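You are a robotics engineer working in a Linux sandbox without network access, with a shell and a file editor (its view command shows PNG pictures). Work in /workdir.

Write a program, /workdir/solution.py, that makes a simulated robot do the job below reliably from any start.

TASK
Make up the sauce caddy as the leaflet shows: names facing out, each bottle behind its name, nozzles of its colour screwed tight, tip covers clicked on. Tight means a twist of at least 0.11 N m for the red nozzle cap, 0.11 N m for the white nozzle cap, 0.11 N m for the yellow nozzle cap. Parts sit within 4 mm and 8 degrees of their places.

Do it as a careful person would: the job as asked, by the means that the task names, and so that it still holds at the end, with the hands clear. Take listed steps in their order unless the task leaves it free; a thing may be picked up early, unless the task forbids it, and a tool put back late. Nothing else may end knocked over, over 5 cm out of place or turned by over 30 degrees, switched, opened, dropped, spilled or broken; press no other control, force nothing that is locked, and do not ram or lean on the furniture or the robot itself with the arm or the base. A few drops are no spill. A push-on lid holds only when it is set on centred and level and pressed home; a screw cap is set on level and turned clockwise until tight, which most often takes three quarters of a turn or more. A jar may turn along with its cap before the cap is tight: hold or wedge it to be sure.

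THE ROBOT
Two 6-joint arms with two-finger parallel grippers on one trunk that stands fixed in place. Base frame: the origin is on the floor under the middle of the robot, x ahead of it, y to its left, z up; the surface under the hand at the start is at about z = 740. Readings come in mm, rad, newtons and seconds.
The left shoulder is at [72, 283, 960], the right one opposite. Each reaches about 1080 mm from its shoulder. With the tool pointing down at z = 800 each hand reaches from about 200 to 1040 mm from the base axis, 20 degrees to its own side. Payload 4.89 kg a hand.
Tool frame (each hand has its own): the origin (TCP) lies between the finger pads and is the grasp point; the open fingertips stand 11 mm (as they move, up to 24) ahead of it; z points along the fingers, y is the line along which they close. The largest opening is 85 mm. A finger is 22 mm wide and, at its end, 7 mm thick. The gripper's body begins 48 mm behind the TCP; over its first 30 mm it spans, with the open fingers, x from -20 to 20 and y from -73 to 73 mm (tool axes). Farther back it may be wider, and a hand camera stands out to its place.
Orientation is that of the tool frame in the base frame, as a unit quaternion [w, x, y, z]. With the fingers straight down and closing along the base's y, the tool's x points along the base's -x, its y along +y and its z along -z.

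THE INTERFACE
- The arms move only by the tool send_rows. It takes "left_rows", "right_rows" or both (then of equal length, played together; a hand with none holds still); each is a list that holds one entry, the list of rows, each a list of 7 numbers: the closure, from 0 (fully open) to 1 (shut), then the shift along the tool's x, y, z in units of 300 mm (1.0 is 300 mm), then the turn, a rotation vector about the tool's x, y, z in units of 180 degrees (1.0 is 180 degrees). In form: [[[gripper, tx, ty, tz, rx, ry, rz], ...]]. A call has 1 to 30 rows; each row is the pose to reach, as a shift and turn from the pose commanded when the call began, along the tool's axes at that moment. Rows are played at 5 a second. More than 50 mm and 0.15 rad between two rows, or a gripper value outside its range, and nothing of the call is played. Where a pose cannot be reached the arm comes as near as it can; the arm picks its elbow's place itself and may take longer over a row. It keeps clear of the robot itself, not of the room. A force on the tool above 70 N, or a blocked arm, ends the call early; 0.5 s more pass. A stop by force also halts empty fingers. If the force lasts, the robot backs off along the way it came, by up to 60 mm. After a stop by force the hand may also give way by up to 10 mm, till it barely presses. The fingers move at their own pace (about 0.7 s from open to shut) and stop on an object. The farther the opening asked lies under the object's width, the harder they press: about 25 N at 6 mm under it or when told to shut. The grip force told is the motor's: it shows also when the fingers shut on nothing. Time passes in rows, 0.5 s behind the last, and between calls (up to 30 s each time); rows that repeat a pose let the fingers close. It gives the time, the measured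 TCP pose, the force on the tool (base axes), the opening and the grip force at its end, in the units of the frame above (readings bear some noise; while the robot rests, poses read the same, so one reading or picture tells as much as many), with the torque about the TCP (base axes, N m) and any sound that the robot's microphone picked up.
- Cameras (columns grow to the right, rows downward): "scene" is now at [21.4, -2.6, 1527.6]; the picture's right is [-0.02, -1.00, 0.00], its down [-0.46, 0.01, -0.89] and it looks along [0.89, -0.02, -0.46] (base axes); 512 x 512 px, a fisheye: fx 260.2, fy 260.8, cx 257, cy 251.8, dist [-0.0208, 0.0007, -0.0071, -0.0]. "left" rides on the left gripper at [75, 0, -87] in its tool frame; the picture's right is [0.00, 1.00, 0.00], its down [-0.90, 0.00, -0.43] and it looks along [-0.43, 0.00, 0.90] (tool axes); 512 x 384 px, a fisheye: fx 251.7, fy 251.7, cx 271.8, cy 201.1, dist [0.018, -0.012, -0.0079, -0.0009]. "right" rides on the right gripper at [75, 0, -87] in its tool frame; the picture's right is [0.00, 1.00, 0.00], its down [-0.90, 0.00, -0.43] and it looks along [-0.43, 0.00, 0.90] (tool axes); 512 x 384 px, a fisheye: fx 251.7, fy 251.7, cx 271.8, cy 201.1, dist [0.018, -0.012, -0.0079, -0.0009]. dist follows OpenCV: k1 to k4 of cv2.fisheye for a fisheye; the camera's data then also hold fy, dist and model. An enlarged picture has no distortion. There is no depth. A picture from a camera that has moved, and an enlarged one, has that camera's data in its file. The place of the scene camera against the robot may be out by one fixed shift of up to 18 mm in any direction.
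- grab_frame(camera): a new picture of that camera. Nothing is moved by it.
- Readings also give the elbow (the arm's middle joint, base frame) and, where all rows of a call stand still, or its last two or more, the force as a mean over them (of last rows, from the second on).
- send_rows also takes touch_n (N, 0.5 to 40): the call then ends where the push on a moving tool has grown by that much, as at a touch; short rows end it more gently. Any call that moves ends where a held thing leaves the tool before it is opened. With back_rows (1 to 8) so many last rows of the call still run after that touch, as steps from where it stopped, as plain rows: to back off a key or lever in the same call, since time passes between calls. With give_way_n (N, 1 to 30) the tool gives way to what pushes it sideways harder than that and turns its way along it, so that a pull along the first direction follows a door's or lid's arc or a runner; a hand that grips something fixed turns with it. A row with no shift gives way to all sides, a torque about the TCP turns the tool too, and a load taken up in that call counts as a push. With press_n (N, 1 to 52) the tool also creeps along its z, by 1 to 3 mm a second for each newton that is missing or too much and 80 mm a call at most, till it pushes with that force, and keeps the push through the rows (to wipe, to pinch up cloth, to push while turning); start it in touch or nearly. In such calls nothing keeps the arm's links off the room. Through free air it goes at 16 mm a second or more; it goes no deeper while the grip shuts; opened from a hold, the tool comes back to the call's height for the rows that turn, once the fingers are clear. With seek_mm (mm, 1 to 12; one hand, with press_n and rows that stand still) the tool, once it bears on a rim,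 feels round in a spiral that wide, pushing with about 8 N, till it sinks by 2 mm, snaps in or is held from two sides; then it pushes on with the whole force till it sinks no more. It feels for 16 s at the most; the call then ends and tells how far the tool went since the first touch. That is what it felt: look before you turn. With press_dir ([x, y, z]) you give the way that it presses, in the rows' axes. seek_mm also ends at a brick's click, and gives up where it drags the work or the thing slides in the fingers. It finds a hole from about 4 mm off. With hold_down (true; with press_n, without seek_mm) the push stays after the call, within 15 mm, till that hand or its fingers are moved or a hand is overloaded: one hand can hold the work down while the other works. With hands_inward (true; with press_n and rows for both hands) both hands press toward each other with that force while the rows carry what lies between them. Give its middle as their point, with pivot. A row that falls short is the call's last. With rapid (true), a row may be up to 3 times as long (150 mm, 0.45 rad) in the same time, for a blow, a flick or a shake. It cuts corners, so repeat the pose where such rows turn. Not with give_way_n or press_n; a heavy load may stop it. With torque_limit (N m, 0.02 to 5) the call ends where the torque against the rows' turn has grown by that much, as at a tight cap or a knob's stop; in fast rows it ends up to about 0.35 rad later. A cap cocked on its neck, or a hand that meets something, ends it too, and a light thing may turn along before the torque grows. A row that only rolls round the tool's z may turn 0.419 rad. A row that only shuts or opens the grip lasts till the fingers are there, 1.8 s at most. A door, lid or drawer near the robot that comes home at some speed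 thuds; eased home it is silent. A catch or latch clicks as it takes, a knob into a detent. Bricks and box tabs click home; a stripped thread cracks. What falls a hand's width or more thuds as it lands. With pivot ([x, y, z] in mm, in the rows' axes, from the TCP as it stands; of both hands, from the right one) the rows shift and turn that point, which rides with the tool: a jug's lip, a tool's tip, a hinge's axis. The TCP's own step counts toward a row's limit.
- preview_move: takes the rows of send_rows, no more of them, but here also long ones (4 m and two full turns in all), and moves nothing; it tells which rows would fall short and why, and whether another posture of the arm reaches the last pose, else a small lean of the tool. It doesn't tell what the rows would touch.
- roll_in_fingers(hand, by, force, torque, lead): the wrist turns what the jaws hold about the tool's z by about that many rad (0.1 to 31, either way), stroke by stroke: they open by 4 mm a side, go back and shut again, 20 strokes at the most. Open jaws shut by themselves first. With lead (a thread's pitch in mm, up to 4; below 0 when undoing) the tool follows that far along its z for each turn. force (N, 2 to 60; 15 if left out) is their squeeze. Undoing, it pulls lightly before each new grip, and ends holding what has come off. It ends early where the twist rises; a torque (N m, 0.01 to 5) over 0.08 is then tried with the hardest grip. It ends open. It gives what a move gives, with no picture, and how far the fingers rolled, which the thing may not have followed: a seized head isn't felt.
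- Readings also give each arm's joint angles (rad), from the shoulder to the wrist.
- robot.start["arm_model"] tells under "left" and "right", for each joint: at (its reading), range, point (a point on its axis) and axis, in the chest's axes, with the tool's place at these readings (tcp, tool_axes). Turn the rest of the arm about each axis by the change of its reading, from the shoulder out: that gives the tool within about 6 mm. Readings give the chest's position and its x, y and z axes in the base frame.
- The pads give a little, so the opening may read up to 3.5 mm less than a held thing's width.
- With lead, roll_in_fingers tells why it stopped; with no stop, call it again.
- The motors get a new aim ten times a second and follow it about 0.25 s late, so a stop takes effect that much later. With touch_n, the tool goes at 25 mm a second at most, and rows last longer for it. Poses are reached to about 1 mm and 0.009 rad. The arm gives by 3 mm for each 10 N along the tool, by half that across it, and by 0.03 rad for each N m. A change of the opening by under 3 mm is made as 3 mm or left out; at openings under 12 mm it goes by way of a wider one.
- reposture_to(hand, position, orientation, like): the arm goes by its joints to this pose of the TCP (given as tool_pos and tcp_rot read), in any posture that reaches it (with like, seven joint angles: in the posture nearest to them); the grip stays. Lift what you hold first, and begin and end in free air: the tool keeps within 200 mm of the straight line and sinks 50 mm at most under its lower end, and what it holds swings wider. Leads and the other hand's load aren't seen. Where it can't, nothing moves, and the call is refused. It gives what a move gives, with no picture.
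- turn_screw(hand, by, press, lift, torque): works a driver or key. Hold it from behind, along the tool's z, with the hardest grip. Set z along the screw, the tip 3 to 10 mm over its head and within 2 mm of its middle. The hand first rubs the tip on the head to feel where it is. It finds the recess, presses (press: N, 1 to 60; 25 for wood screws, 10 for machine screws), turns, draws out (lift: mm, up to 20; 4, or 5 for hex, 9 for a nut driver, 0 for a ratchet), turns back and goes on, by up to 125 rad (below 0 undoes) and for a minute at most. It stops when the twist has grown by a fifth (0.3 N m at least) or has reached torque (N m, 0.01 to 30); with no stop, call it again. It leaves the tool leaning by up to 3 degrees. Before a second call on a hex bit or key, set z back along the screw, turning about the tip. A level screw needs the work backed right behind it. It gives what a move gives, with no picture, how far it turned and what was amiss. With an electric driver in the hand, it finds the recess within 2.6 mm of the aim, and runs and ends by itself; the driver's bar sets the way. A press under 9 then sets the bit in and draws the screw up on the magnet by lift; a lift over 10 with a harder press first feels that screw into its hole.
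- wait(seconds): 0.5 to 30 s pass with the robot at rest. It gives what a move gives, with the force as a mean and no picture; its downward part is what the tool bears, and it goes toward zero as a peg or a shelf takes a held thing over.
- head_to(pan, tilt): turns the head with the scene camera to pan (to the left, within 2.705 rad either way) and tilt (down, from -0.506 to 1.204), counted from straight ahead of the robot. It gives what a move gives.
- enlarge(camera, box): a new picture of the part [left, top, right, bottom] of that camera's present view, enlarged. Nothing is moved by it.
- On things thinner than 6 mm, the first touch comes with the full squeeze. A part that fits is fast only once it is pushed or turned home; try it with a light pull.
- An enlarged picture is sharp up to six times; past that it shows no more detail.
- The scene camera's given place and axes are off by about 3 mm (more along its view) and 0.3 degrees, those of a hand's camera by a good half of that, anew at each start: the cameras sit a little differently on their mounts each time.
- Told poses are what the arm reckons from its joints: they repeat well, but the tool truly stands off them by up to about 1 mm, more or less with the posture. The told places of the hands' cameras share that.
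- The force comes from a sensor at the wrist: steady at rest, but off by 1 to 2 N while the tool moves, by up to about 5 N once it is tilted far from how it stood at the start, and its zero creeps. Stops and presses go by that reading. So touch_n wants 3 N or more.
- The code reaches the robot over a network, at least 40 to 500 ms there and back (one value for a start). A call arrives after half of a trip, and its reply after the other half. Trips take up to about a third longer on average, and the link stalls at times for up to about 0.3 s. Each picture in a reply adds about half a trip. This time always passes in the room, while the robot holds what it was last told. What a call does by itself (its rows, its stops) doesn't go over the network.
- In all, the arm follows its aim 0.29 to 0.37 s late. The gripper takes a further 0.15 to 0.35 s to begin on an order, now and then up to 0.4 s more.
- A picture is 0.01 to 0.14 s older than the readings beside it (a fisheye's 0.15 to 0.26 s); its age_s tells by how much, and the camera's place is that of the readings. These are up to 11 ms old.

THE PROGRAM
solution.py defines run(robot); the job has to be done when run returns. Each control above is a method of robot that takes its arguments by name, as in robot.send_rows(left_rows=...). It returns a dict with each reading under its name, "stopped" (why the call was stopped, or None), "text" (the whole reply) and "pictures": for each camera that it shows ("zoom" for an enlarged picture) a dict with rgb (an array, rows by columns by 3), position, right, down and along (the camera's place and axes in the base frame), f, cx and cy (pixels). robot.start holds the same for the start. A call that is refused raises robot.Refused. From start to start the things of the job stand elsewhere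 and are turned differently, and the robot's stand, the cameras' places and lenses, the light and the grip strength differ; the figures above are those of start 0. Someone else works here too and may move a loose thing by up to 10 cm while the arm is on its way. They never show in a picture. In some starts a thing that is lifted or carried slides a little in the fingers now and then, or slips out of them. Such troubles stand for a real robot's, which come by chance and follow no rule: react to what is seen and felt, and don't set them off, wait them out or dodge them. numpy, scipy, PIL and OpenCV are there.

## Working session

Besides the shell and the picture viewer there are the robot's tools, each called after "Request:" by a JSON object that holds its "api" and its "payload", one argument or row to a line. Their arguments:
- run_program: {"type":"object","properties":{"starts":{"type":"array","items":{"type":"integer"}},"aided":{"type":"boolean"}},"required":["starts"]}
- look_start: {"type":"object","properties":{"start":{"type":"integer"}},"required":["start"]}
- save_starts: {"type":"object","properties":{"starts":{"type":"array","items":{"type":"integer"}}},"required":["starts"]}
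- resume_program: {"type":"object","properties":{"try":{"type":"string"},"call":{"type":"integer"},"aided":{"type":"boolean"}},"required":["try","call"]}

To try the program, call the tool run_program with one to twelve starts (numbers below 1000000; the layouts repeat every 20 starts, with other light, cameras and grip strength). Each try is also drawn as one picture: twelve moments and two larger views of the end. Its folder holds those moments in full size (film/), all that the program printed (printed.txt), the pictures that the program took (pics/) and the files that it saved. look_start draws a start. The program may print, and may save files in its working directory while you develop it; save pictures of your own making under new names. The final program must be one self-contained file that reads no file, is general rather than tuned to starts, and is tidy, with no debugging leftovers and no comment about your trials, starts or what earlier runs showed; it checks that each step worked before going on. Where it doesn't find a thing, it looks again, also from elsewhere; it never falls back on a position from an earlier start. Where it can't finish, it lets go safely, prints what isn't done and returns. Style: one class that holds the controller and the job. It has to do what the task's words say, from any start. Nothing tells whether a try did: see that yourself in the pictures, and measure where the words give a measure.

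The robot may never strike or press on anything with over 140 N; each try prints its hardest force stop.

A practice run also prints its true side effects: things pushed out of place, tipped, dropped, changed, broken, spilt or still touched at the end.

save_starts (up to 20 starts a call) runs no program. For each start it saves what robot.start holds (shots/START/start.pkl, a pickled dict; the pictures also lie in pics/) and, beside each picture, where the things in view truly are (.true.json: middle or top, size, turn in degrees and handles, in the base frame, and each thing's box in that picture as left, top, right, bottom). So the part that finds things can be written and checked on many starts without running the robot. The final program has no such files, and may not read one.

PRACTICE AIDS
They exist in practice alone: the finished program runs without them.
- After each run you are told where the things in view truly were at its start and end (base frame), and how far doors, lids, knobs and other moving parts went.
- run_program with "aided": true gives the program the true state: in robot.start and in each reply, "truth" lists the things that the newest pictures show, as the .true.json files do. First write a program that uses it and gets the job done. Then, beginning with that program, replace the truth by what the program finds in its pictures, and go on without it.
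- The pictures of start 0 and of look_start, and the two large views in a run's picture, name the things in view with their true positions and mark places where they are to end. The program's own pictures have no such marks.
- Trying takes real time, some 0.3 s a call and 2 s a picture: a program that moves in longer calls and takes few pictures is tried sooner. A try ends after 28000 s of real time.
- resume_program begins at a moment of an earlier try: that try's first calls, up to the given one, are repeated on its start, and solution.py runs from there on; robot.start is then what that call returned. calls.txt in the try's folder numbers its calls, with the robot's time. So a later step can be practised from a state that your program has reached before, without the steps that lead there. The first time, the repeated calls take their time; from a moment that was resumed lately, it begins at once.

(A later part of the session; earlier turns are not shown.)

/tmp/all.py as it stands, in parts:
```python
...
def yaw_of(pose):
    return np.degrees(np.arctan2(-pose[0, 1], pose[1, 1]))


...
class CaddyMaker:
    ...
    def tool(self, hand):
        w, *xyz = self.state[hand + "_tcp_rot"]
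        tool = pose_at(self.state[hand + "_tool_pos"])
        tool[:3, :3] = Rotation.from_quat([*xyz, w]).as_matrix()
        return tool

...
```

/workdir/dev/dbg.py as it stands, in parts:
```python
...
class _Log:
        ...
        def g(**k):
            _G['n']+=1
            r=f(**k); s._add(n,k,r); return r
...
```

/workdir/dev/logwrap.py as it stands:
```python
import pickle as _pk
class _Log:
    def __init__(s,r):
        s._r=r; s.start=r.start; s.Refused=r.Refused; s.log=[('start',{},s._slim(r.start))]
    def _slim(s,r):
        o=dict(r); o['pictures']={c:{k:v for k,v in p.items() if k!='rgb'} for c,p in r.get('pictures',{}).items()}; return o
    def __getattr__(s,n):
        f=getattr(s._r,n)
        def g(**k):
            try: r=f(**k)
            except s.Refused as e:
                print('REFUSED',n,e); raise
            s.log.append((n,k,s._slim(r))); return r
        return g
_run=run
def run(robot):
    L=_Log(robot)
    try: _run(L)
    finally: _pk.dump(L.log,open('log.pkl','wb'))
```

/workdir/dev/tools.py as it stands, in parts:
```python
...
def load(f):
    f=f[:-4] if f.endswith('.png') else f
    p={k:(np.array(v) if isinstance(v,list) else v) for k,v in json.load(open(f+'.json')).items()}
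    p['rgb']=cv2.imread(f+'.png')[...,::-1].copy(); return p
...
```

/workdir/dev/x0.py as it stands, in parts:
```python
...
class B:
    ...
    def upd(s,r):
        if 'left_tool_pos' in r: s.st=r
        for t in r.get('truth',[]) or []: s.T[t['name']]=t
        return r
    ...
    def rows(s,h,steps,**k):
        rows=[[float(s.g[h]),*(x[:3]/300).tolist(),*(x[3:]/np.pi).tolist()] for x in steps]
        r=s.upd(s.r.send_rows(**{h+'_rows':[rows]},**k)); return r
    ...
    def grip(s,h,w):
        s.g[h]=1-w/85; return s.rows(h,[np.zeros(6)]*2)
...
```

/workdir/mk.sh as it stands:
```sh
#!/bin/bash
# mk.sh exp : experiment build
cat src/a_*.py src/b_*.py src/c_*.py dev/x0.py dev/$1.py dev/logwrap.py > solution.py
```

View /workdir/v/m.png

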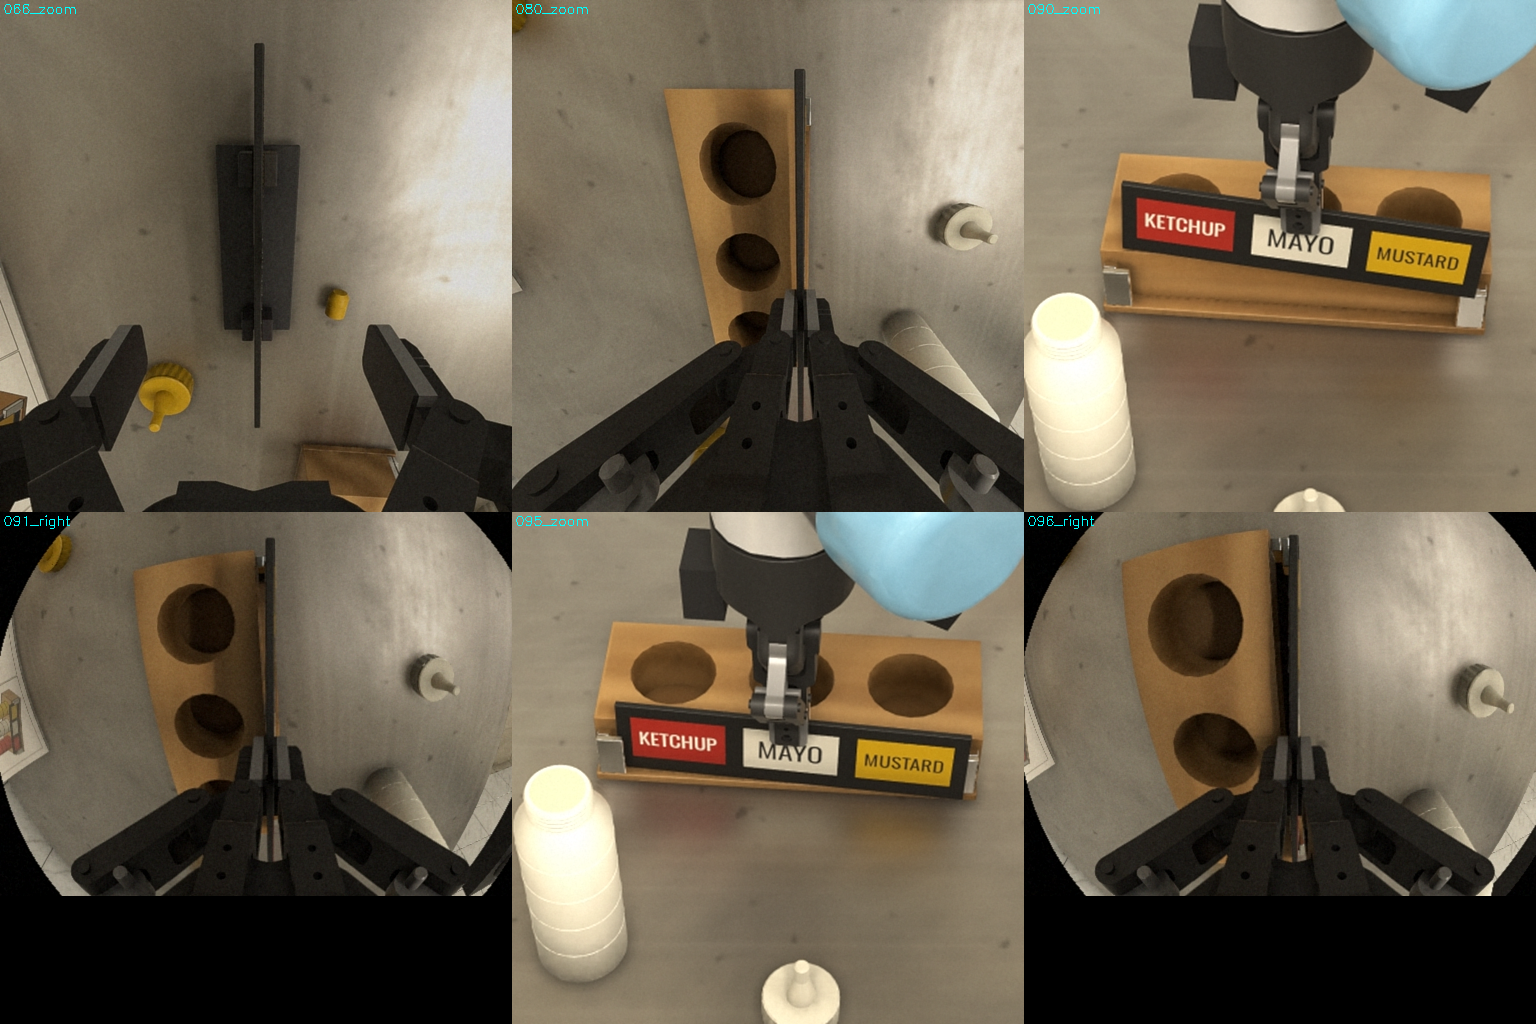

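```bash
cd /workdir; cat > dev/x5.py <<'E'
def run(robot):
    b=B(robot); h='right'; b.g[h]=1; b.g['left']=1
    def s2(t):
        r=b.st; B_,C_=b.T['white sauce bottle'],b.T['white nozzle cap']
        print(t,'%.1f'%yaw_of(b.tool(h)),r[h+'_contact_force'][2],'T',r[h+'_ft_torque'][2],r['left_ft_torque'][2],'B',B_['yaw'],'C',C_['yaw'],r.get('heard') or '',r['stopped'] or '')
    b.upd(robot.grab_frame(camera='scene')); s2('start')
    for i in range(24):
        b.rows(h,[np.r_[0,0,0,0,0,np.radians(5)]]*3); s2(i)
    b.grip(h,54); s2('open')
E
./mk.sh x5; python - <<'E'
import pickle
L,V=pickle.load(open('runs/011_start3/log.pkl','rb'))
for i in (250,251,252,253): 
    r=L[i][2]; T={t['name']:t for t in r['truth']}; print(i,T['white sauce bottle']['yaw'],T['white nozzle cap']['yaw'],r['right_ft_torque'],r.get('right_mean force'),r['left_ft_torque'])
E
```

```text
250 7.0 -93.0 [-0.02, 0.12, 0.02] [0.21, 0.73, 1.23] [-0.3, -0.04, 0.04]
251 6.0 -163.0 [0.01, -0.15, -0.14] None [-0.26, 0.0, 0.23]
252 6.0 -163.0 [-0.05, 0.03, -0.14] [0.43, -0.05, -0.57] [-0.32, -0.09, 0.12]
253 6.0 -163.0 [-0.04, 0.01, 0.01] [0.19, 0.09, -0.62] [-0.29, -0.07, 0.09]
```

Request:
{"api": "resume_program", "payload": {
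  "try": "runs/011_start3",
  "call": 251,
  "aided": true
}}

```text
start 3: the program ran to its end; ended at 499 s after 26 calls; force stops 0; side effects: caddy mayo is still touched; picture: runs/012_start3/film.png
truly, at the start (base frame, mm): sauce caddy middle [626.0, -2.0, 764.0], turned -94.0 degrees; name strip middle [711.0, -317.0, 775.0], turned -89.0 degrees; red sauce bottle middle [606.0, 443.0, 811.0], turned 31.0 degrees; white sauce bottle middle [477.0, 114.0, 811.0], turned 0.0 degrees; yellow sauce bottle middle [744.0, 308.0, 811.0], turned -96.0 degrees; red nozzle cap middle [439.0, -397.0, 763.0], turned -45.0 degrees; red tip cover middle [522.0, -376.0, 747.0], turned -63.0 degrees; white nozzle cap middle [437.0, -7.0, 763.0], turned 31.0 degrees; white tip cover middle [572.0, -194.0, 747.0], turned -54.0 degrees; yellow nozzle cap middle [783.0, -191.0, 763.0], turned 135.0 degrees; yellow tip cover middle [651.0, -276.0, 747.0], turned -96.0 degrees; drying rest middle [711.0, -317.0, 753.0], turned -89.0 degrees; leaflet middle [985.0, -181.0, 873.0], turned -90.0 degrees
truly, at the end (base frame, mm): sauce caddy middle [631.0, -2.0, 764.0], turned -94.0 degrees; name strip middle [588.0, -2.0, 776.0], turned -96.0 degrees; red sauce bottle middle [642.0, 69.0, 820.0], turned -14.0 degrees; white sauce bottle middle [636.0, -3.0, 820.0], turned 5.0 degrees; yellow sauce bottle middle [632.0, -75.0, 820.0], turned -150.0 degrees; red nozzle cap middle [642.0, 69.0, 901.0], turned 139.0 degrees; red tip cover middle [522.0, -376.0, 747.0], turned -63.0 degrees; white nozzle cap middle [636.0, -4.0, 901.0], turned -175.0 degrees; white tip cover middle [572.0, -194.0, 747.0], turned -54.0 degrees; yellow nozzle cap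 middle [783.0, -191.0, 763.0], turned 135.0 degrees; yellow tip cover middle [651.0, -276.0, 747.0], turned -96.0 degrees; drying rest middle [711.0, -317.0, 753.0], turned -89.0 degrees; leaflet middle [985.0, -181.0, 873.0], turned -90.0 degrees
start 101.3 0.2 T -0.14 0.23 B 6.0 C -163.0  stopped in row 7 (right hand): the torque grew by the amount asked; the commanded pose is now the measured one
0 97.1 -0.2 T 0.19 -0.19 B 5.0 C -167.0  
1 92.3 -0.5 T 0.21 -0.13 B 5.0 C -172.0  
2 87.2 0.8 T 0.27 -0.21 B 5.0 C -174.0  
3 82.6 -0.4 T 0.36 -0.32 B 5.0 C -175.0  
4 78.0 -0.5 T 0.51 -0.45 B 4.0 C -176.0  
5 72.8 -0.2 T 0.5 -0.44 B 4.0 C -176.0  
6 67.6 -0.4 T 0.44 -0.36 B 4.0 C -176.0  
7 62.3 0.0 T 0.33 -0.32 B 4.0 C -176.0  
8 57.5 -0.2 T 0.17 -0.15 B 4.0 C -175.0  
9 52.3 0.2 T 0.32 -0.26 B 4.0 C -175.0  
10 47.9 -0.3 T 0.53 -0.51 B 4.0 C -176.0  
11 42.5 0.1 T 0.51 -0.46 B 4.0 C -176.0  
12 37.4 -0.9 T 0.41 -0.34 B 4.0 C -176.0  
13 32.4 -0.6 T 0.32 -0.24 B 4.0 C -176.0  
14 27.4 0.2 T 0.29 -0.2 B 4.0 C -175.0  
15 22.4 0.0 T 0.22 -0.11 B 4.0 C -175.0  
16 17.8 -0.1 T 0.58 -0.54 B 4.0 C -176.0  
17 12.7 0.1 T 0.42 -0.41 B 4.0 C -176.0  
18 7.7 -0.3 T 0.44 -0.41 B 4.0 C -176.0  
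19 2.6 0.0 T 0.34 -0.3 B 4.0 C -176.0  
20 -2.6 -0.1 T 0.22 -0.19 B 4.0 C -176.0  
21 -7.6 -0.1 T 0.2 -0.13 B 4.0 C -176.0  
22 -12.1 -0.5 T 0.57 -0.56 B 4.0 C -176.0  
23 -17.4 0.0 T 0.48 -0.47 B 4.0 C -176.0  
open -18.1 -0.5 T 0.02 0.0 B 5.0 C -175.0
```

```bash
cd /workdir && ls && wc -l src/*.py dev/*.py && cat mkd.sh && cat src/a_geom.py src/b_shapes.py
```

```text
__pycache__
dev
mk.sh
mkd.sh
mont.py
pics
runs
shots
solution.py
src
start0
summ.py
v
   96 src/a_geom.py
   53 src/b_shapes.py
  168 src/c_vision.py
  122 src/d_find.py
  104 src/e_reach.py
  465 src/f_job.py
  174 src/g_steps.py
   61 dev/cal.py
   44 dev/cal2.py
   51 dev/dbg.py
   31 dev/e1.py
   21 dev/e2.py
   10 dev/e3.py
   68 dev/lib0.py
   19 dev/logwrap.py
   70 dev/mock.py
   10 dev/rl.py
   17 dev/sv.py
    8 dev/t1.py
   42 dev/t2.py
   32 dev/t3.py
   17 dev/t_det.py
   30 dev/tools.py
   11 dev/vt.py
   49 dev/x0.py
   40 dev/x1.py
   15 dev/x2.py
   22 dev/x3.py
   16 dev/x4.py
    9 dev/x5.py
 1875 total
#!/bin/bash
# debug build: mkd.sh [extra python lines]
cat src/[a-g]_*.py dev/dbg.py > solution.py; echo "$1" >> solution.py; python -m py_compile solution.py
"""Make up the sauce caddy: name strip, bottles, nozzle caps, tip covers, in the leaflet's order.

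Lengths are in mm and angles in degrees unless a name says otherwise. A pose is a 4 x 4 matrix.
"""
import itertools
from collections import namedtuple

import cv2
import numpy as np
from scipy.spatial import ConvexHull
from scipy.spatial.transform import Rotation

HANDS = ("right", "left")
COLOURS = ("red", "white", "yellow")
TABLE = 740.0
UP = np.array([0.0, 0.0, 1.0])


# ------------------------------------------------------------------ poses

def pose_at(xyz=(0, 0, 0), yaw=0.0, pitch=0.0):
    cy, sy = np.cos(np.radians(yaw)), np.sin(np.radians(yaw))
    cp, sp = np.cos(np.radians(pitch)), np.sin(np.radians(pitch))
    return np.array([[cy * cp, -sy, cy * sp, xyz[0]], [sy * cp, cy, sy * sp, xyz[1]],
                     [-sp, 0, cp, xyz[2]], [0, 0, 0, 1.0]])


def tool_at(xyz, yaw=0.0, tilt=0.0):
    """Fingers down and closing level. Tilt swings the fingertips toward the heading yaw; the camera is behind."""
    return pose_at(xyz, yaw, 180.0 - tilt)


def yaw_of(pose):
    return np.degrees(np.arctan2(-pose[0, 1], pose[1, 1]))


def tilt_of(tool):
    ahead = pose_at(yaw=yaw_of(tool))[:3, 0]
    return np.degrees(np.arctan2(tool[:3, 2] @ ahead, -tool[2, 2]))


def lean_of(pose):
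    return np.degrees(np.arccos(np.clip(pose[2, 2], -1, 1)))


def wrap(angle):
    return (angle + 180.0) % 360.0 - 180.0


def apply(pose, points):
    return np.asarray(points, float) @ pose[:3, :3].T + pose[:3, 3]


def shifted(pose, by):
    return pose_at(by) @ pose


def nudge(step):
    """Pose of a shift and a rotation vector (rad)."""
    pose = pose_at(step[:3])
    pose[:3, :3] = Rotation.from_rotvec(step[3:]).as_matrix()
    return pose


def step_of(pose):
    return np.r_[pose[:3, 3], Rotation.from_matrix(pose[:3, :3]).as_rotvec()]


inv = np.linalg.inv
norm = np.linalg.norm


# ------------------------------------------------------------------ shapes of the parts
# A shape has convex "solids" (point clouds) and further "edges" (rows of point and tangent).

def ring(radius, z, count=36, x=0.0):
    angle = np.arange(count) * 2 * np.pi / count
    return np.c_[x + radius * np.cos(angle), radius * np.sin(angle), np.full(count, float(z))]


def lathe(*profile):
    return np.vstack([ring(radius, z) for z, radius in profile])


def lattice(xs, ys, zs):
    return np.array(list(itertools.product(xs, ys, zs)), float)


def line(start, end, count):
    start, end = np.array(start, float), np.array(end, float)
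    return np.c_[np.linspace(start, end, count), np.tile((end - start) / norm(end - start), (count, 1))]


def circle(radius, z, count=36, x=0.0):
    return np.c_[ring(radius, z, count, x), np.cross(UP, ring(1.0, 0, count))]


CADDY_HEIGHT, LEDGE_HEIGHT, CLIP_HEIGHT = 49.0, 10.0, 40.0
HOLE_PITCH, HOLE_RADIUS, HOLE_FLOOR = 72.0, 25.65, 9.0
STRIP_HEIGHT, STRIP_ON_REST, LABEL_PITCH = 55.0, 8.0, 67.3
BOTTLE_HEIGHT, CAP_HEIGHT, COVER_HEIGHT, COVER_RADIUS = 142.0, 47.0, 19.0, 7.0


def rims(holes):
    return np.vstack([circle(HOLE_RADIUS, CADDY_HEIGHT, x=HOLE_PITCH * k) for k in holes])


# The caddy, the strip, its rest and the leaflet: x runs left to right as seen from the front, y to the back.
CADDY = {"solids": [lattice((-114.8, 114.8), (-39.9, 39.9), (0, CADDY_HEIGHT)),
                    lattice((-114.8, 114.8), (-49.5, 0), (0, LEDGE_HEIGHT)),
                    lattice((-113.5, -97), (-49.3, -40), (LEDGE_HEIGHT, CLIP_HEIGHT)),
                    lattice((97, 113.5), (-49.3, -40), (LEDGE_HEIGHT, CLIP_HEIGHT))],
         "edges": rims((-1, 0, 1))}
BOARD = {"solids": [lattice((-104, 104), (-2, 2), (0, STRIP_HEIGHT))]}
STRIP = {**BOARD, "edges": np.vstack([
    part for x in (-LABEL_PITCH, 0, LABEL_PITCH) for part in (
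        line((x - 24, -2, 45.3), (x + 24, -2, 45.3), 10),
        line((x - 28.3, -2, 20), (x - 28.3, -2, 42), 8), line((x + 28.3, -2, 20), (x + 28.3, -2, 42), 8))])}
REST = {"solids": [lattice((-65, 65), (-25, 25), (0, 8)), lattice((-65, 65), (-12, 12), (8, 26))]}
LEAFLET = {"solids": [np.vstack([lattice((-210, 210), (0, 193), (0,)), lattice((-210, 210), (96,), (265,))])]}
LEAFLET_FOOT = {"solids": [], "edges": np.vstack([
    line((190, 0, 0), (-190, 0, 0), 24), line((-210, 3, 8), (-210, 25, 69), 12), line((210, 25, 69), (210, 3, 8), 12)])}
LABELS = {"solids": [lattice((x - 28.3, x + 28.3), (-2,), (11.5, 45.3)) for x in (-LABEL_PITCH, 0, LABEL_PITCH)]}
BOTTLE = {"solids": [lathe((0, 22), (3, 25), (116, 25), (128, 16.9)), lathe((128, 16.9), (141, 16.9), (BOTTLE_HEIGHT, 16))]}
CAP = {"solids": [lathe((0, 20.8), (16.2, 20.8), (17, 20)), lathe((17, 8), (35, 4)),
                  lathe((35, 4), (45.5, 4), (CAP_HEIGHT, 2.6))]}
COVER = {"solids": [lathe((0, 6.5), (0.5, COVER_RADIUS), (16, COVER_RADIUS), (COVER_HEIGHT, 4.8))]}
SHAPES = {"caddy": CADDY, "strip": STRIP, "rest": REST, "leaflet": LEAFLET, "bottle": BOTTLE, "cap": CAP, "cover": COVER}
OPEN_PADS = {"solids": [], "edges": np.vstack([
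    part for s in (-1, 1) for part in (
        line((-11, s * 42.6, -22), (-11, s * 42.6, 4), 24), line((-6, s * 42.6, 11.1), (6, s * 42.6, 11.1), 14),
        line((11, s * 49.1, -1), (11, s * 49.1, 5), 8), line((9.4, s * 44, 9.5), (9.4, s * 48, 9.5), 8))])}


def tip_ahead(opening):
    """How far the fingertips stand ahead of the TCP: they swing forward as they close."""
    return 11.1 + 57.2 * (np.cos(np.arcsin((opening / 2 - 5.1) / 57.2)) - np.cos(np.arcsin(37.5 / 57.2))) * 0.945


def finger_solids(opening):
    inner, tip = opening / 2, tip_ahead(opening)
    solids = [lattice((-20, 20), (-38, 38), (-48, -70))]
    for s in (-1, 1):
        solids.append(lattice((-11, 11), (s * inner, s * (inner + 7)), (tip, tip - 38)))
        solids.append(np.vstack([lattice((-8, 8), (s * (inner + 7), s * (inner + 13)), (tip - 17,)),
                                 lattice((-19, 19), (s * (inner + 1), s * (inner + 27)), (tip - 45,)),
                                 lattice((-19, 19), (s * 10, s * 70), (-68,))]))
    return solids
```

```bash
cd /workdir && cat src/c_vision.py src/d_find.py
```

```text
# ------------------------------------------------------------------ pictures
# A view is a picture without distortion: "camera" (pose: right, down, along), f, centre and rgb.

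def make_view(picture, camera):
    rgb = cv2.GaussianBlur(picture["rgb"].astype(np.float32), (0, 0), 0.9)
    total = rgb.sum(2) + 30.0
    tones = np.dstack([0.3 * np.log(total), (rgb[..., 0] - rgb[..., 1]) / total * 1.5,
                       (rgb[..., 1] - rgb[..., 2]) / total * 1.5])
    return {"camera": camera, "f": picture["f"], "centre": np.array([picture["cx"], picture["cy"]]),
            "rgb": rgb, "tones": tones.astype(np.float32)}


def camera_of(picture):
    camera = pose_at(picture["position"])
    camera[:3, :3] = Rotation.from_matrix(np.c_[picture["right"], picture["down"], picture["along"]]).as_matrix()
    return camera


def project(view, points):
    local = (np.asarray(points, float) - view["camera"][:3, 3]) @ view["camera"][:3, :3]
    return view["centre"] + view["f"] * local[..., :2] / np.maximum(local[..., 2:], 1.0)


def sample(image, pixels):
    pixels = np.asarray(pixels, np.float32)
    return cv2.remap(image, pixels[..., 0], pixels[..., 1], cv2.INTER_LINEAR)


def hull(pixels):
    """Indices of the corners of the convex outline, and the outward normal of each side."""
    corners = cv2.convexHull(pixels.astype(np.float32), returnPoints=False)[:, 0]
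    sides = np.roll(pixels[corners], -1, 0) - pixels[corners]
    return corners, np.c_[sides[:, 1], -sides[:, 0]] / (norm(sides, axis=1, keepdims=True) + 1e-9)


def outside_by(pixels, cloud):
    corners, normals = hull(cloud)
    return (pixels @ normals.T - (cloud[corners] * normals).sum(1)).max(1)


def contour(view, shape, pose, blockers=()):
    """Points of the shape's visible edges (in its own frame), their pixels and normals, and the visible share."""
    clouds = [project(view, apply(pose, solid)) for solid in shape["solids"]]
    spacing = max(2.5, np.ptp(np.vstack(clouds), axis=0).sum() / 80) if clouds else 0
    points, normals = [], []
    for solid, cloud in zip(shape["solids"], clouds):
        corners, outward = hull(cloud)
        loop = np.r_[corners, corners[0]]
        run = np.r_[0, np.cumsum(norm(np.diff(cloud[loop], axis=0), axis=1))]
        at = np.arange(spacing / 2, run[-1], spacing)
        found = np.c_[tuple(np.interp(at, run, solid[loop, k]) for k in range(3))]
        pixels = project(view, apply(pose, found))
        free = np.ones(len(at), bool)
        for other in clouds:
            if other is not cloud:
                free &= outside_by(pixels, other) > 1.0
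        points.append(found[free])
        normals.append(outward[np.searchsorted(run, at) - 1][free])
    if "edges" in shape:
        start, tangent = shape["edges"][:, :3], shape["edges"][:, 3:]
        along = project(view, apply(pose, start + 0.2 * tangent)) - project(view, apply(pose, start))
        points.append(start)
        normals.append(np.c_[along[:, 1], -along[:, 0]] / (norm(along, axis=1, keepdims=True) + 1e-9))
    points, normals = np.vstack(points), np.vstack(normals)
    world, eye = apply(pose, points), view["camera"][:3, 3]
    pixels = project(view, world)
    seen = ((pixels > 4) & (pixels < np.array(view["rgb"].shape[1::-1]) - 5)).all(1)
    for blocker in blockers:
        if ((blocker - eye) @ view["camera"][:3, 2]).min() > 5:
            behind = norm(world - eye, axis=1) > norm(blocker - eye, axis=1).min()
            seen &= ~behind | (outside_by(pixels, project(view, blocker)) > 3)
    return points[seen], pixels[seen], normals[seen], seen.sum() / max(1, len(seen))


def edge_offsets(view, pixels, normals, reach):
    """How far along each normal the clearest edge lies, and whether there is one."""
    steps = np.arange(-reach - 1.5, reach + 1.6, 0.5)
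    profile = sample(view["tones"], pixels[:, None] + normals[:, None] * steps[:, None])
    slope, steps = norm(profile[:, 4:] - profile[:, :-4], axis=2), steps[2:-2]
    before, middle, after = slope[:, :-2], slope[:, 1:-1], slope[:, 2:]
    peaks = middle * (middle >= before) * (middle >= after) * (1 - 0.5 * (steps[1:-1] / reach) ** 2)
    pick = np.arange(len(pixels)), peaks.argmax(1)
    bend = np.minimum(before[pick] - 2 * middle[pick] + after[pick], -1e-9)
    return steps[1:-1][pick[1]] + 0.25 * (before[pick] - after[pick]) / bend, peaks[pick] > 0.014


def best_shift(view, pixels, normals, reach):
    """Shift in the picture, within reach, that lays the contour best on edges, and the share of it that then does."""
    if "slopes" not in view:
        small = cv2.pyrDown(view["tones"])
        across, down = (cv2.Sobel(small, cv2.CV_32F, *order) / 4 for order in ((1, 0), (0, 1)))
        slopes = [norm(across * np.cos(a) + down * np.sin(a), axis=2) for a in np.arange(8) * np.pi / 8]
        view["slopes"] = [cv2.dilate((s * s / (s * s + 0.04 ** 2)).astype(np.float32), np.ones((3, 3))) + 0.3 * np.minimum(s, 0.3)
                          for s in slopes]
    half = int(reach / 2) + 1
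    padded = [np.pad(s, half + 1) for s in view["slopes"]]
    bins = np.round(np.arctan2(normals[:, 1], normals[:, 0]) * 8 / np.pi).astype(int) % 8
    score = sum(padded[b][v + 1:v + 2 * half + 2, u + 1:u + 2 * half + 2]
                for b, (u, v) in zip(bins, np.round(pixels / 2).astype(int))) / len(pixels)
    row, column = np.unravel_index(score.argmax(), score.shape)
    return 2.0 * np.array([column - half, row - half]), score.max()


def pixel_rates(view, pose, points, freedoms):
    """Pixel motion of the points for a unit of each freedom (rows of shift and turn in the shape's frame)."""
    here = project(view, apply(pose, points))
    return np.stack([(project(view, apply(pose @ nudge(f * 1e-3), points)) - here) * 1e3 for f in freedoms], -1)


def align(view, shape, pose, freedoms, search, blockers=()):
    """Slide the shape by up to search mm to where its contour matches; the first two freedoms do the sliding."""
    score = 0.0
    for reach in (search, search / 3):
        points, pixels, normals, _ = contour(view, shape, pose, blockers)
        if len(points) < 12:
            return pose, 0.0
        scale = view["f"] / norm(apply(pose, points.mean(0)) - view["camera"][:3, 3])
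        shift, score = best_shift(view, pixels, normals, min(200, reach * scale))
        rates = pixel_rates(view, pose, points, freedoms[:2]).mean(0)
        pose = pose @ nudge(np.linalg.lstsq(rates, shift, rcond=0.05)[0] @ freedoms[:2])
    return pose, score


def refine(views, shape, pose, freedoms, blockers=(), reaches=(9, 6, 4, 3, 2.5, 2.5)):
    """Fit the pose to the edges in the views. Each freedom is scaled to how far it is expected to go.

    Returns the pose and the share of the visible contour that lies on an edge.
    """
    moved, match = np.zeros(len(freedoms)), 0.0
    for reach in reaches:
        rates, offsets, clear = [], [], []
        for view in views:
            points, pixels, normals, _ = contour(view, shape, pose, blockers)
            if len(points) >= 12:
                offset, found = edge_offsets(view, pixels, normals, reach)
                rates.append(np.einsum("nk,nkf->nf", normals, pixel_rates(view, pose, points, freedoms)))
                offsets.append(offset)
                clear.append(found)
        if not rates:
            return pose, 0.0
        rates, offsets, clear = np.vstack(rates), np.concatenate(offsets), np.concatenate(clear)
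        step = np.zeros(len(freedoms))
        for width in np.linspace(reach, max(0.7, reach / 4), 5):
            weighted = rates.T * clear / (1 + ((offsets - rates @ step) / width) ** 2) ** 2
            step = np.linalg.solve(weighted @ rates + np.eye(len(step)), weighted @ offsets - moved)
        pose, moved = pose @ nudge(step @ freedoms), moved + step
        match = np.mean(clear & (np.abs(offsets - rates @ step) < 1.5))
    return pose, match


def freedoms_of(pose, shifts=(), turns=(), about=None):
    """Freedoms of a shape at pose from shifts (mm) and turns (degrees, about a point) given in the base frame."""
    back = pose[:3, :3].T
    pivot = np.zeros(3) if about is None else apply(inv(pose), about)
    turns = [back @ np.radians(turn) for turn in turns]
    return np.array([np.r_[back @ shift, 0, 0, 0] for shift in shifts] + [np.r_[np.cross(pivot, t), t] for t in turns])


def calibrate(picture, mount):
    """The hand camera's true pose in the tool frame, from the outline of the open finger pads."""
    view = make_view(picture, mount)
    turns = np.degrees(0.003) * mount[:3, :3].T
    freedoms = freedoms_of(np.eye(4), 2.5 * mount[:3, :3].T, turns, mount[:3, 3])
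    starts = [align(view, OPEN_PADS, pose_at(depth * mount[:3, 2]), freedoms, 9) for depth in (-6, -3, 0, 3, 6)]
    pose, match = max((refine([view], OPEN_PADS, start, freedoms) for start, _ in starts), key=lambda fit: fit[1])
    return inv(pose) @ mount, match


# ------------------------------------------------------------------ finding things by their colour

def join_views(views):
    """One wide view from neighbouring views of one camera."""
    camera = pose_at(views[0]["camera"][:3, 3])
    camera[:3, :3] = Rotation.from_matrix([view["camera"][:3, :3] for view in views]).mean().as_matrix()
    wide = {"camera": camera, "f": views[0]["f"], "centre": np.array([600.0, 290.0])}
    rays = cast(wide, np.dstack(np.meshgrid(np.arange(1200.0), np.arange(580.0))))
    for key in ("rgb", "tones"):
        wide[key] = np.zeros((580, 1200, 3), np.float32)
    for view in views:
        pixels = project(view, camera[:3, 3] + 1000 * rays)
        inside = ((pixels > 0) & (pixels < np.array(view["rgb"].shape[1::-1]) - 1)).all(2)
        for key in ("rgb", "tones"):
            wide[key][inside] = sample(view[key], pixels)[inside]
    return wide


def cast(view, pixels):
    local = (np.asarray(pixels, float) - view["centre"]) / view["f"]
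    return local @ view["camera"][:3, :2].T + view["camera"][:3, 2]


def land(view, pixels, height):
    """Where the rays through the pixels reach a height."""
    rays, eye = cast(view, pixels), view["camera"][:3, 3]
    return eye + rays * (height - eye[2]) / np.minimum(rays[..., 2:], -1e-3)


def on_worktop(points):
    ahead, aside = points[..., 0], np.abs(points[..., 1])
    return (ahead > 330) & (ahead < 1200) & (aside < np.minimum(680, ahead + 120))


def silhouette(view, solids, grow=0):
    mask = np.zeros(view["rgb"].shape[:2], np.uint8)
    for solid in solids:
        if ((solid - view["camera"][:3, 3]) @ view["camera"][:3, 2]).min() > 5:
            pixels = project(view, solid)
            corners = np.round(pixels[hull(pixels)[0]]).astype(np.int32)
            cv2.fillConvexPoly(mask, corners, 1)
            if grow:
                cv2.polylines(mask, [corners], True, 1, 2 * grow)
    return mask > 0


def tints(view):
    """A mask for each colour, judged against the grey of the worktop."""
    if "tints" not in view:
        rgb = view["rgb"]
        rows, columns = np.mgrid[:rgb.shape[0]:4, :rgb.shape[1]:4]
        spots, few = land(view, np.dstack([columns, rows]), TABLE), rgb[::4, ::4]
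        grey = on_worktop(spots) & (few.min(2) > 0.6 * few.max(2)) & (few.mean(2) > 40)
        grey &= (spots[..., 0] > 550) & (spots[..., 0] < 1050) | (view["camera"][0, 3] > 200)
        rgb = (rgb + 1) / (np.median(few[grey], 0) if grey.any() else 100.0)
        hues = {"red": (0.36, 0.33), "yellow": (0.82, 0.25), "wood": (0.78, 0.56), "grey": (1.0, 0.95)}
        nearest = np.argmin([norm(rgb[..., 1:] / rgb[..., :1] - hue, axis=2) for hue in hues.values()], 0)
        masks, light = {name: nearest == k for k, name in enumerate(hues)}, rgb.mean(2)
        masks["white"] = masks["grey"] * np.clip((light - 1.15) / 0.2, 0, 1)
        masks["dark"] = np.clip((0.85 - rgb.max(2)) / 0.25, 0, 1)
        masks["grey"] = masks["grey"] * (1 - masks["white"] - masks["dark"])
        view["tints"] = masks
    return view["tints"]


def spot(view, shape, stances, inside, outside, region):
    """The pose on the worktop, and its score, where evidence lies best just inside and outside the contour.

    The stances are the poses that the shape may have at the origin; region tells where to try them.
    """
    corners, best = np.vstack(shape["solids"] or [shape["edges"][:, :3]]), (0.0, None)
    middle = (corners.min(0) + corners.max(0)) / 2
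    height = TABLE + apply(stances[0], middle)[2]
    reach = int(view["f"] / 16)
    pad = 2 * reach
    inner, outer = np.pad(inside, pad), np.pad(outside, pad)

    def attempt(stance, place):
        pose = shifted(stance, place - apply(stance, middle))
        _, pixels, normals, seen = contour(view, shape, pose)
        if seen < 0.4:
            return 0.0, None
        margin = 0.6 + 1.6 * view["f"] / norm(place - view["camera"][:3, 3])
        depths = np.resize([margin, 2.5 * margin], (len(pixels), 1))
        score = sum(image[v - reach:v + reach + 1, u - reach:u + reach + 1]
                    for image, side in ((inner, -depths), (outer, margin))
                    for u, v in np.round(pixels + side * normals + pad).astype(int))
        row, column = np.unravel_index(cv2.GaussianBlur(score, (0, 0), 1).argmax(), score.shape)
        return score[row, column] / len(pixels), land(view, project(view, place) + (column - reach, row - reach), height)

    pixels = np.argwhere(inside > 0.4)[:, ::-1]
    pixels = pixels[region(land(view, pixels, height))]
    cells, counts = np.unique(pixels // int(1.5 * reach), axis=0, return_counts=True)
    tried = [(*attempt(stance, place), k) for cell in cells[counts > 8]
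             for place in [land(view, pixels[(pixels // int(1.5 * reach) == cell).all(1)].mean(0), height)]
             for k, stance in enumerate(stances)]
    for score, place, k in sorted(tried, key=lambda attempted: -attempted[0])[:8]:
        if score > 0:
            score, place = attempt(stances[k], place)
        if score > best[0] and region(place):
            best = score, shifted(stances[k], place - apply(stances[k], middle))
    return best[1], best[0]


def detect(view, name, hidden=(), region=on_worktop):
    """Pose and score of the named thing in the view. Pixels of the hidden solids are no evidence."""
    colour, _, kind = name.rpartition(" ")
    masks, free = tints(view), ~silhouette(view, hidden, 3)
    own = sum(masks[tint] for tint in {"caddy": ["wood"], "leaflet": ["white"], "strip": COLOURS}.get(kind, [colour]))
    inside, outside = own - 0.5 * masks["grey"], -1.5 * own
    shape, stances = {"solids": SHAPES[kind]["solids"]}, [np.eye(4)]
    if kind == "leaflet":
        shape, stances = LEAFLET_FOOT, [pose_at(yaw=yaw) for yaw in range(-126, -53, 4)]
    elif kind == "strip":
        shape, stances = LABELS, [pose_at((0, 0, STRIP_ON_REST), yaw) for yaw in range(-150, -29, 5)]
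        inside, outside = 0.5 * (own - masks["dark"] - masks["grey"]), 1.2 * masks["dark"] - 0.6
    elif kind == "caddy":
        stances = [pose_at(yaw=yaw) for yaw in range(0, 360, 4)]
    elif kind == "cover":
        stances += [pose_at((0, 0, COVER_RADIUS), yaw, 90) for yaw in range(0, 180, 20)]
    return spot(view, shape, stances, np.float32(inside * free), np.float32(outside * free), region)
```

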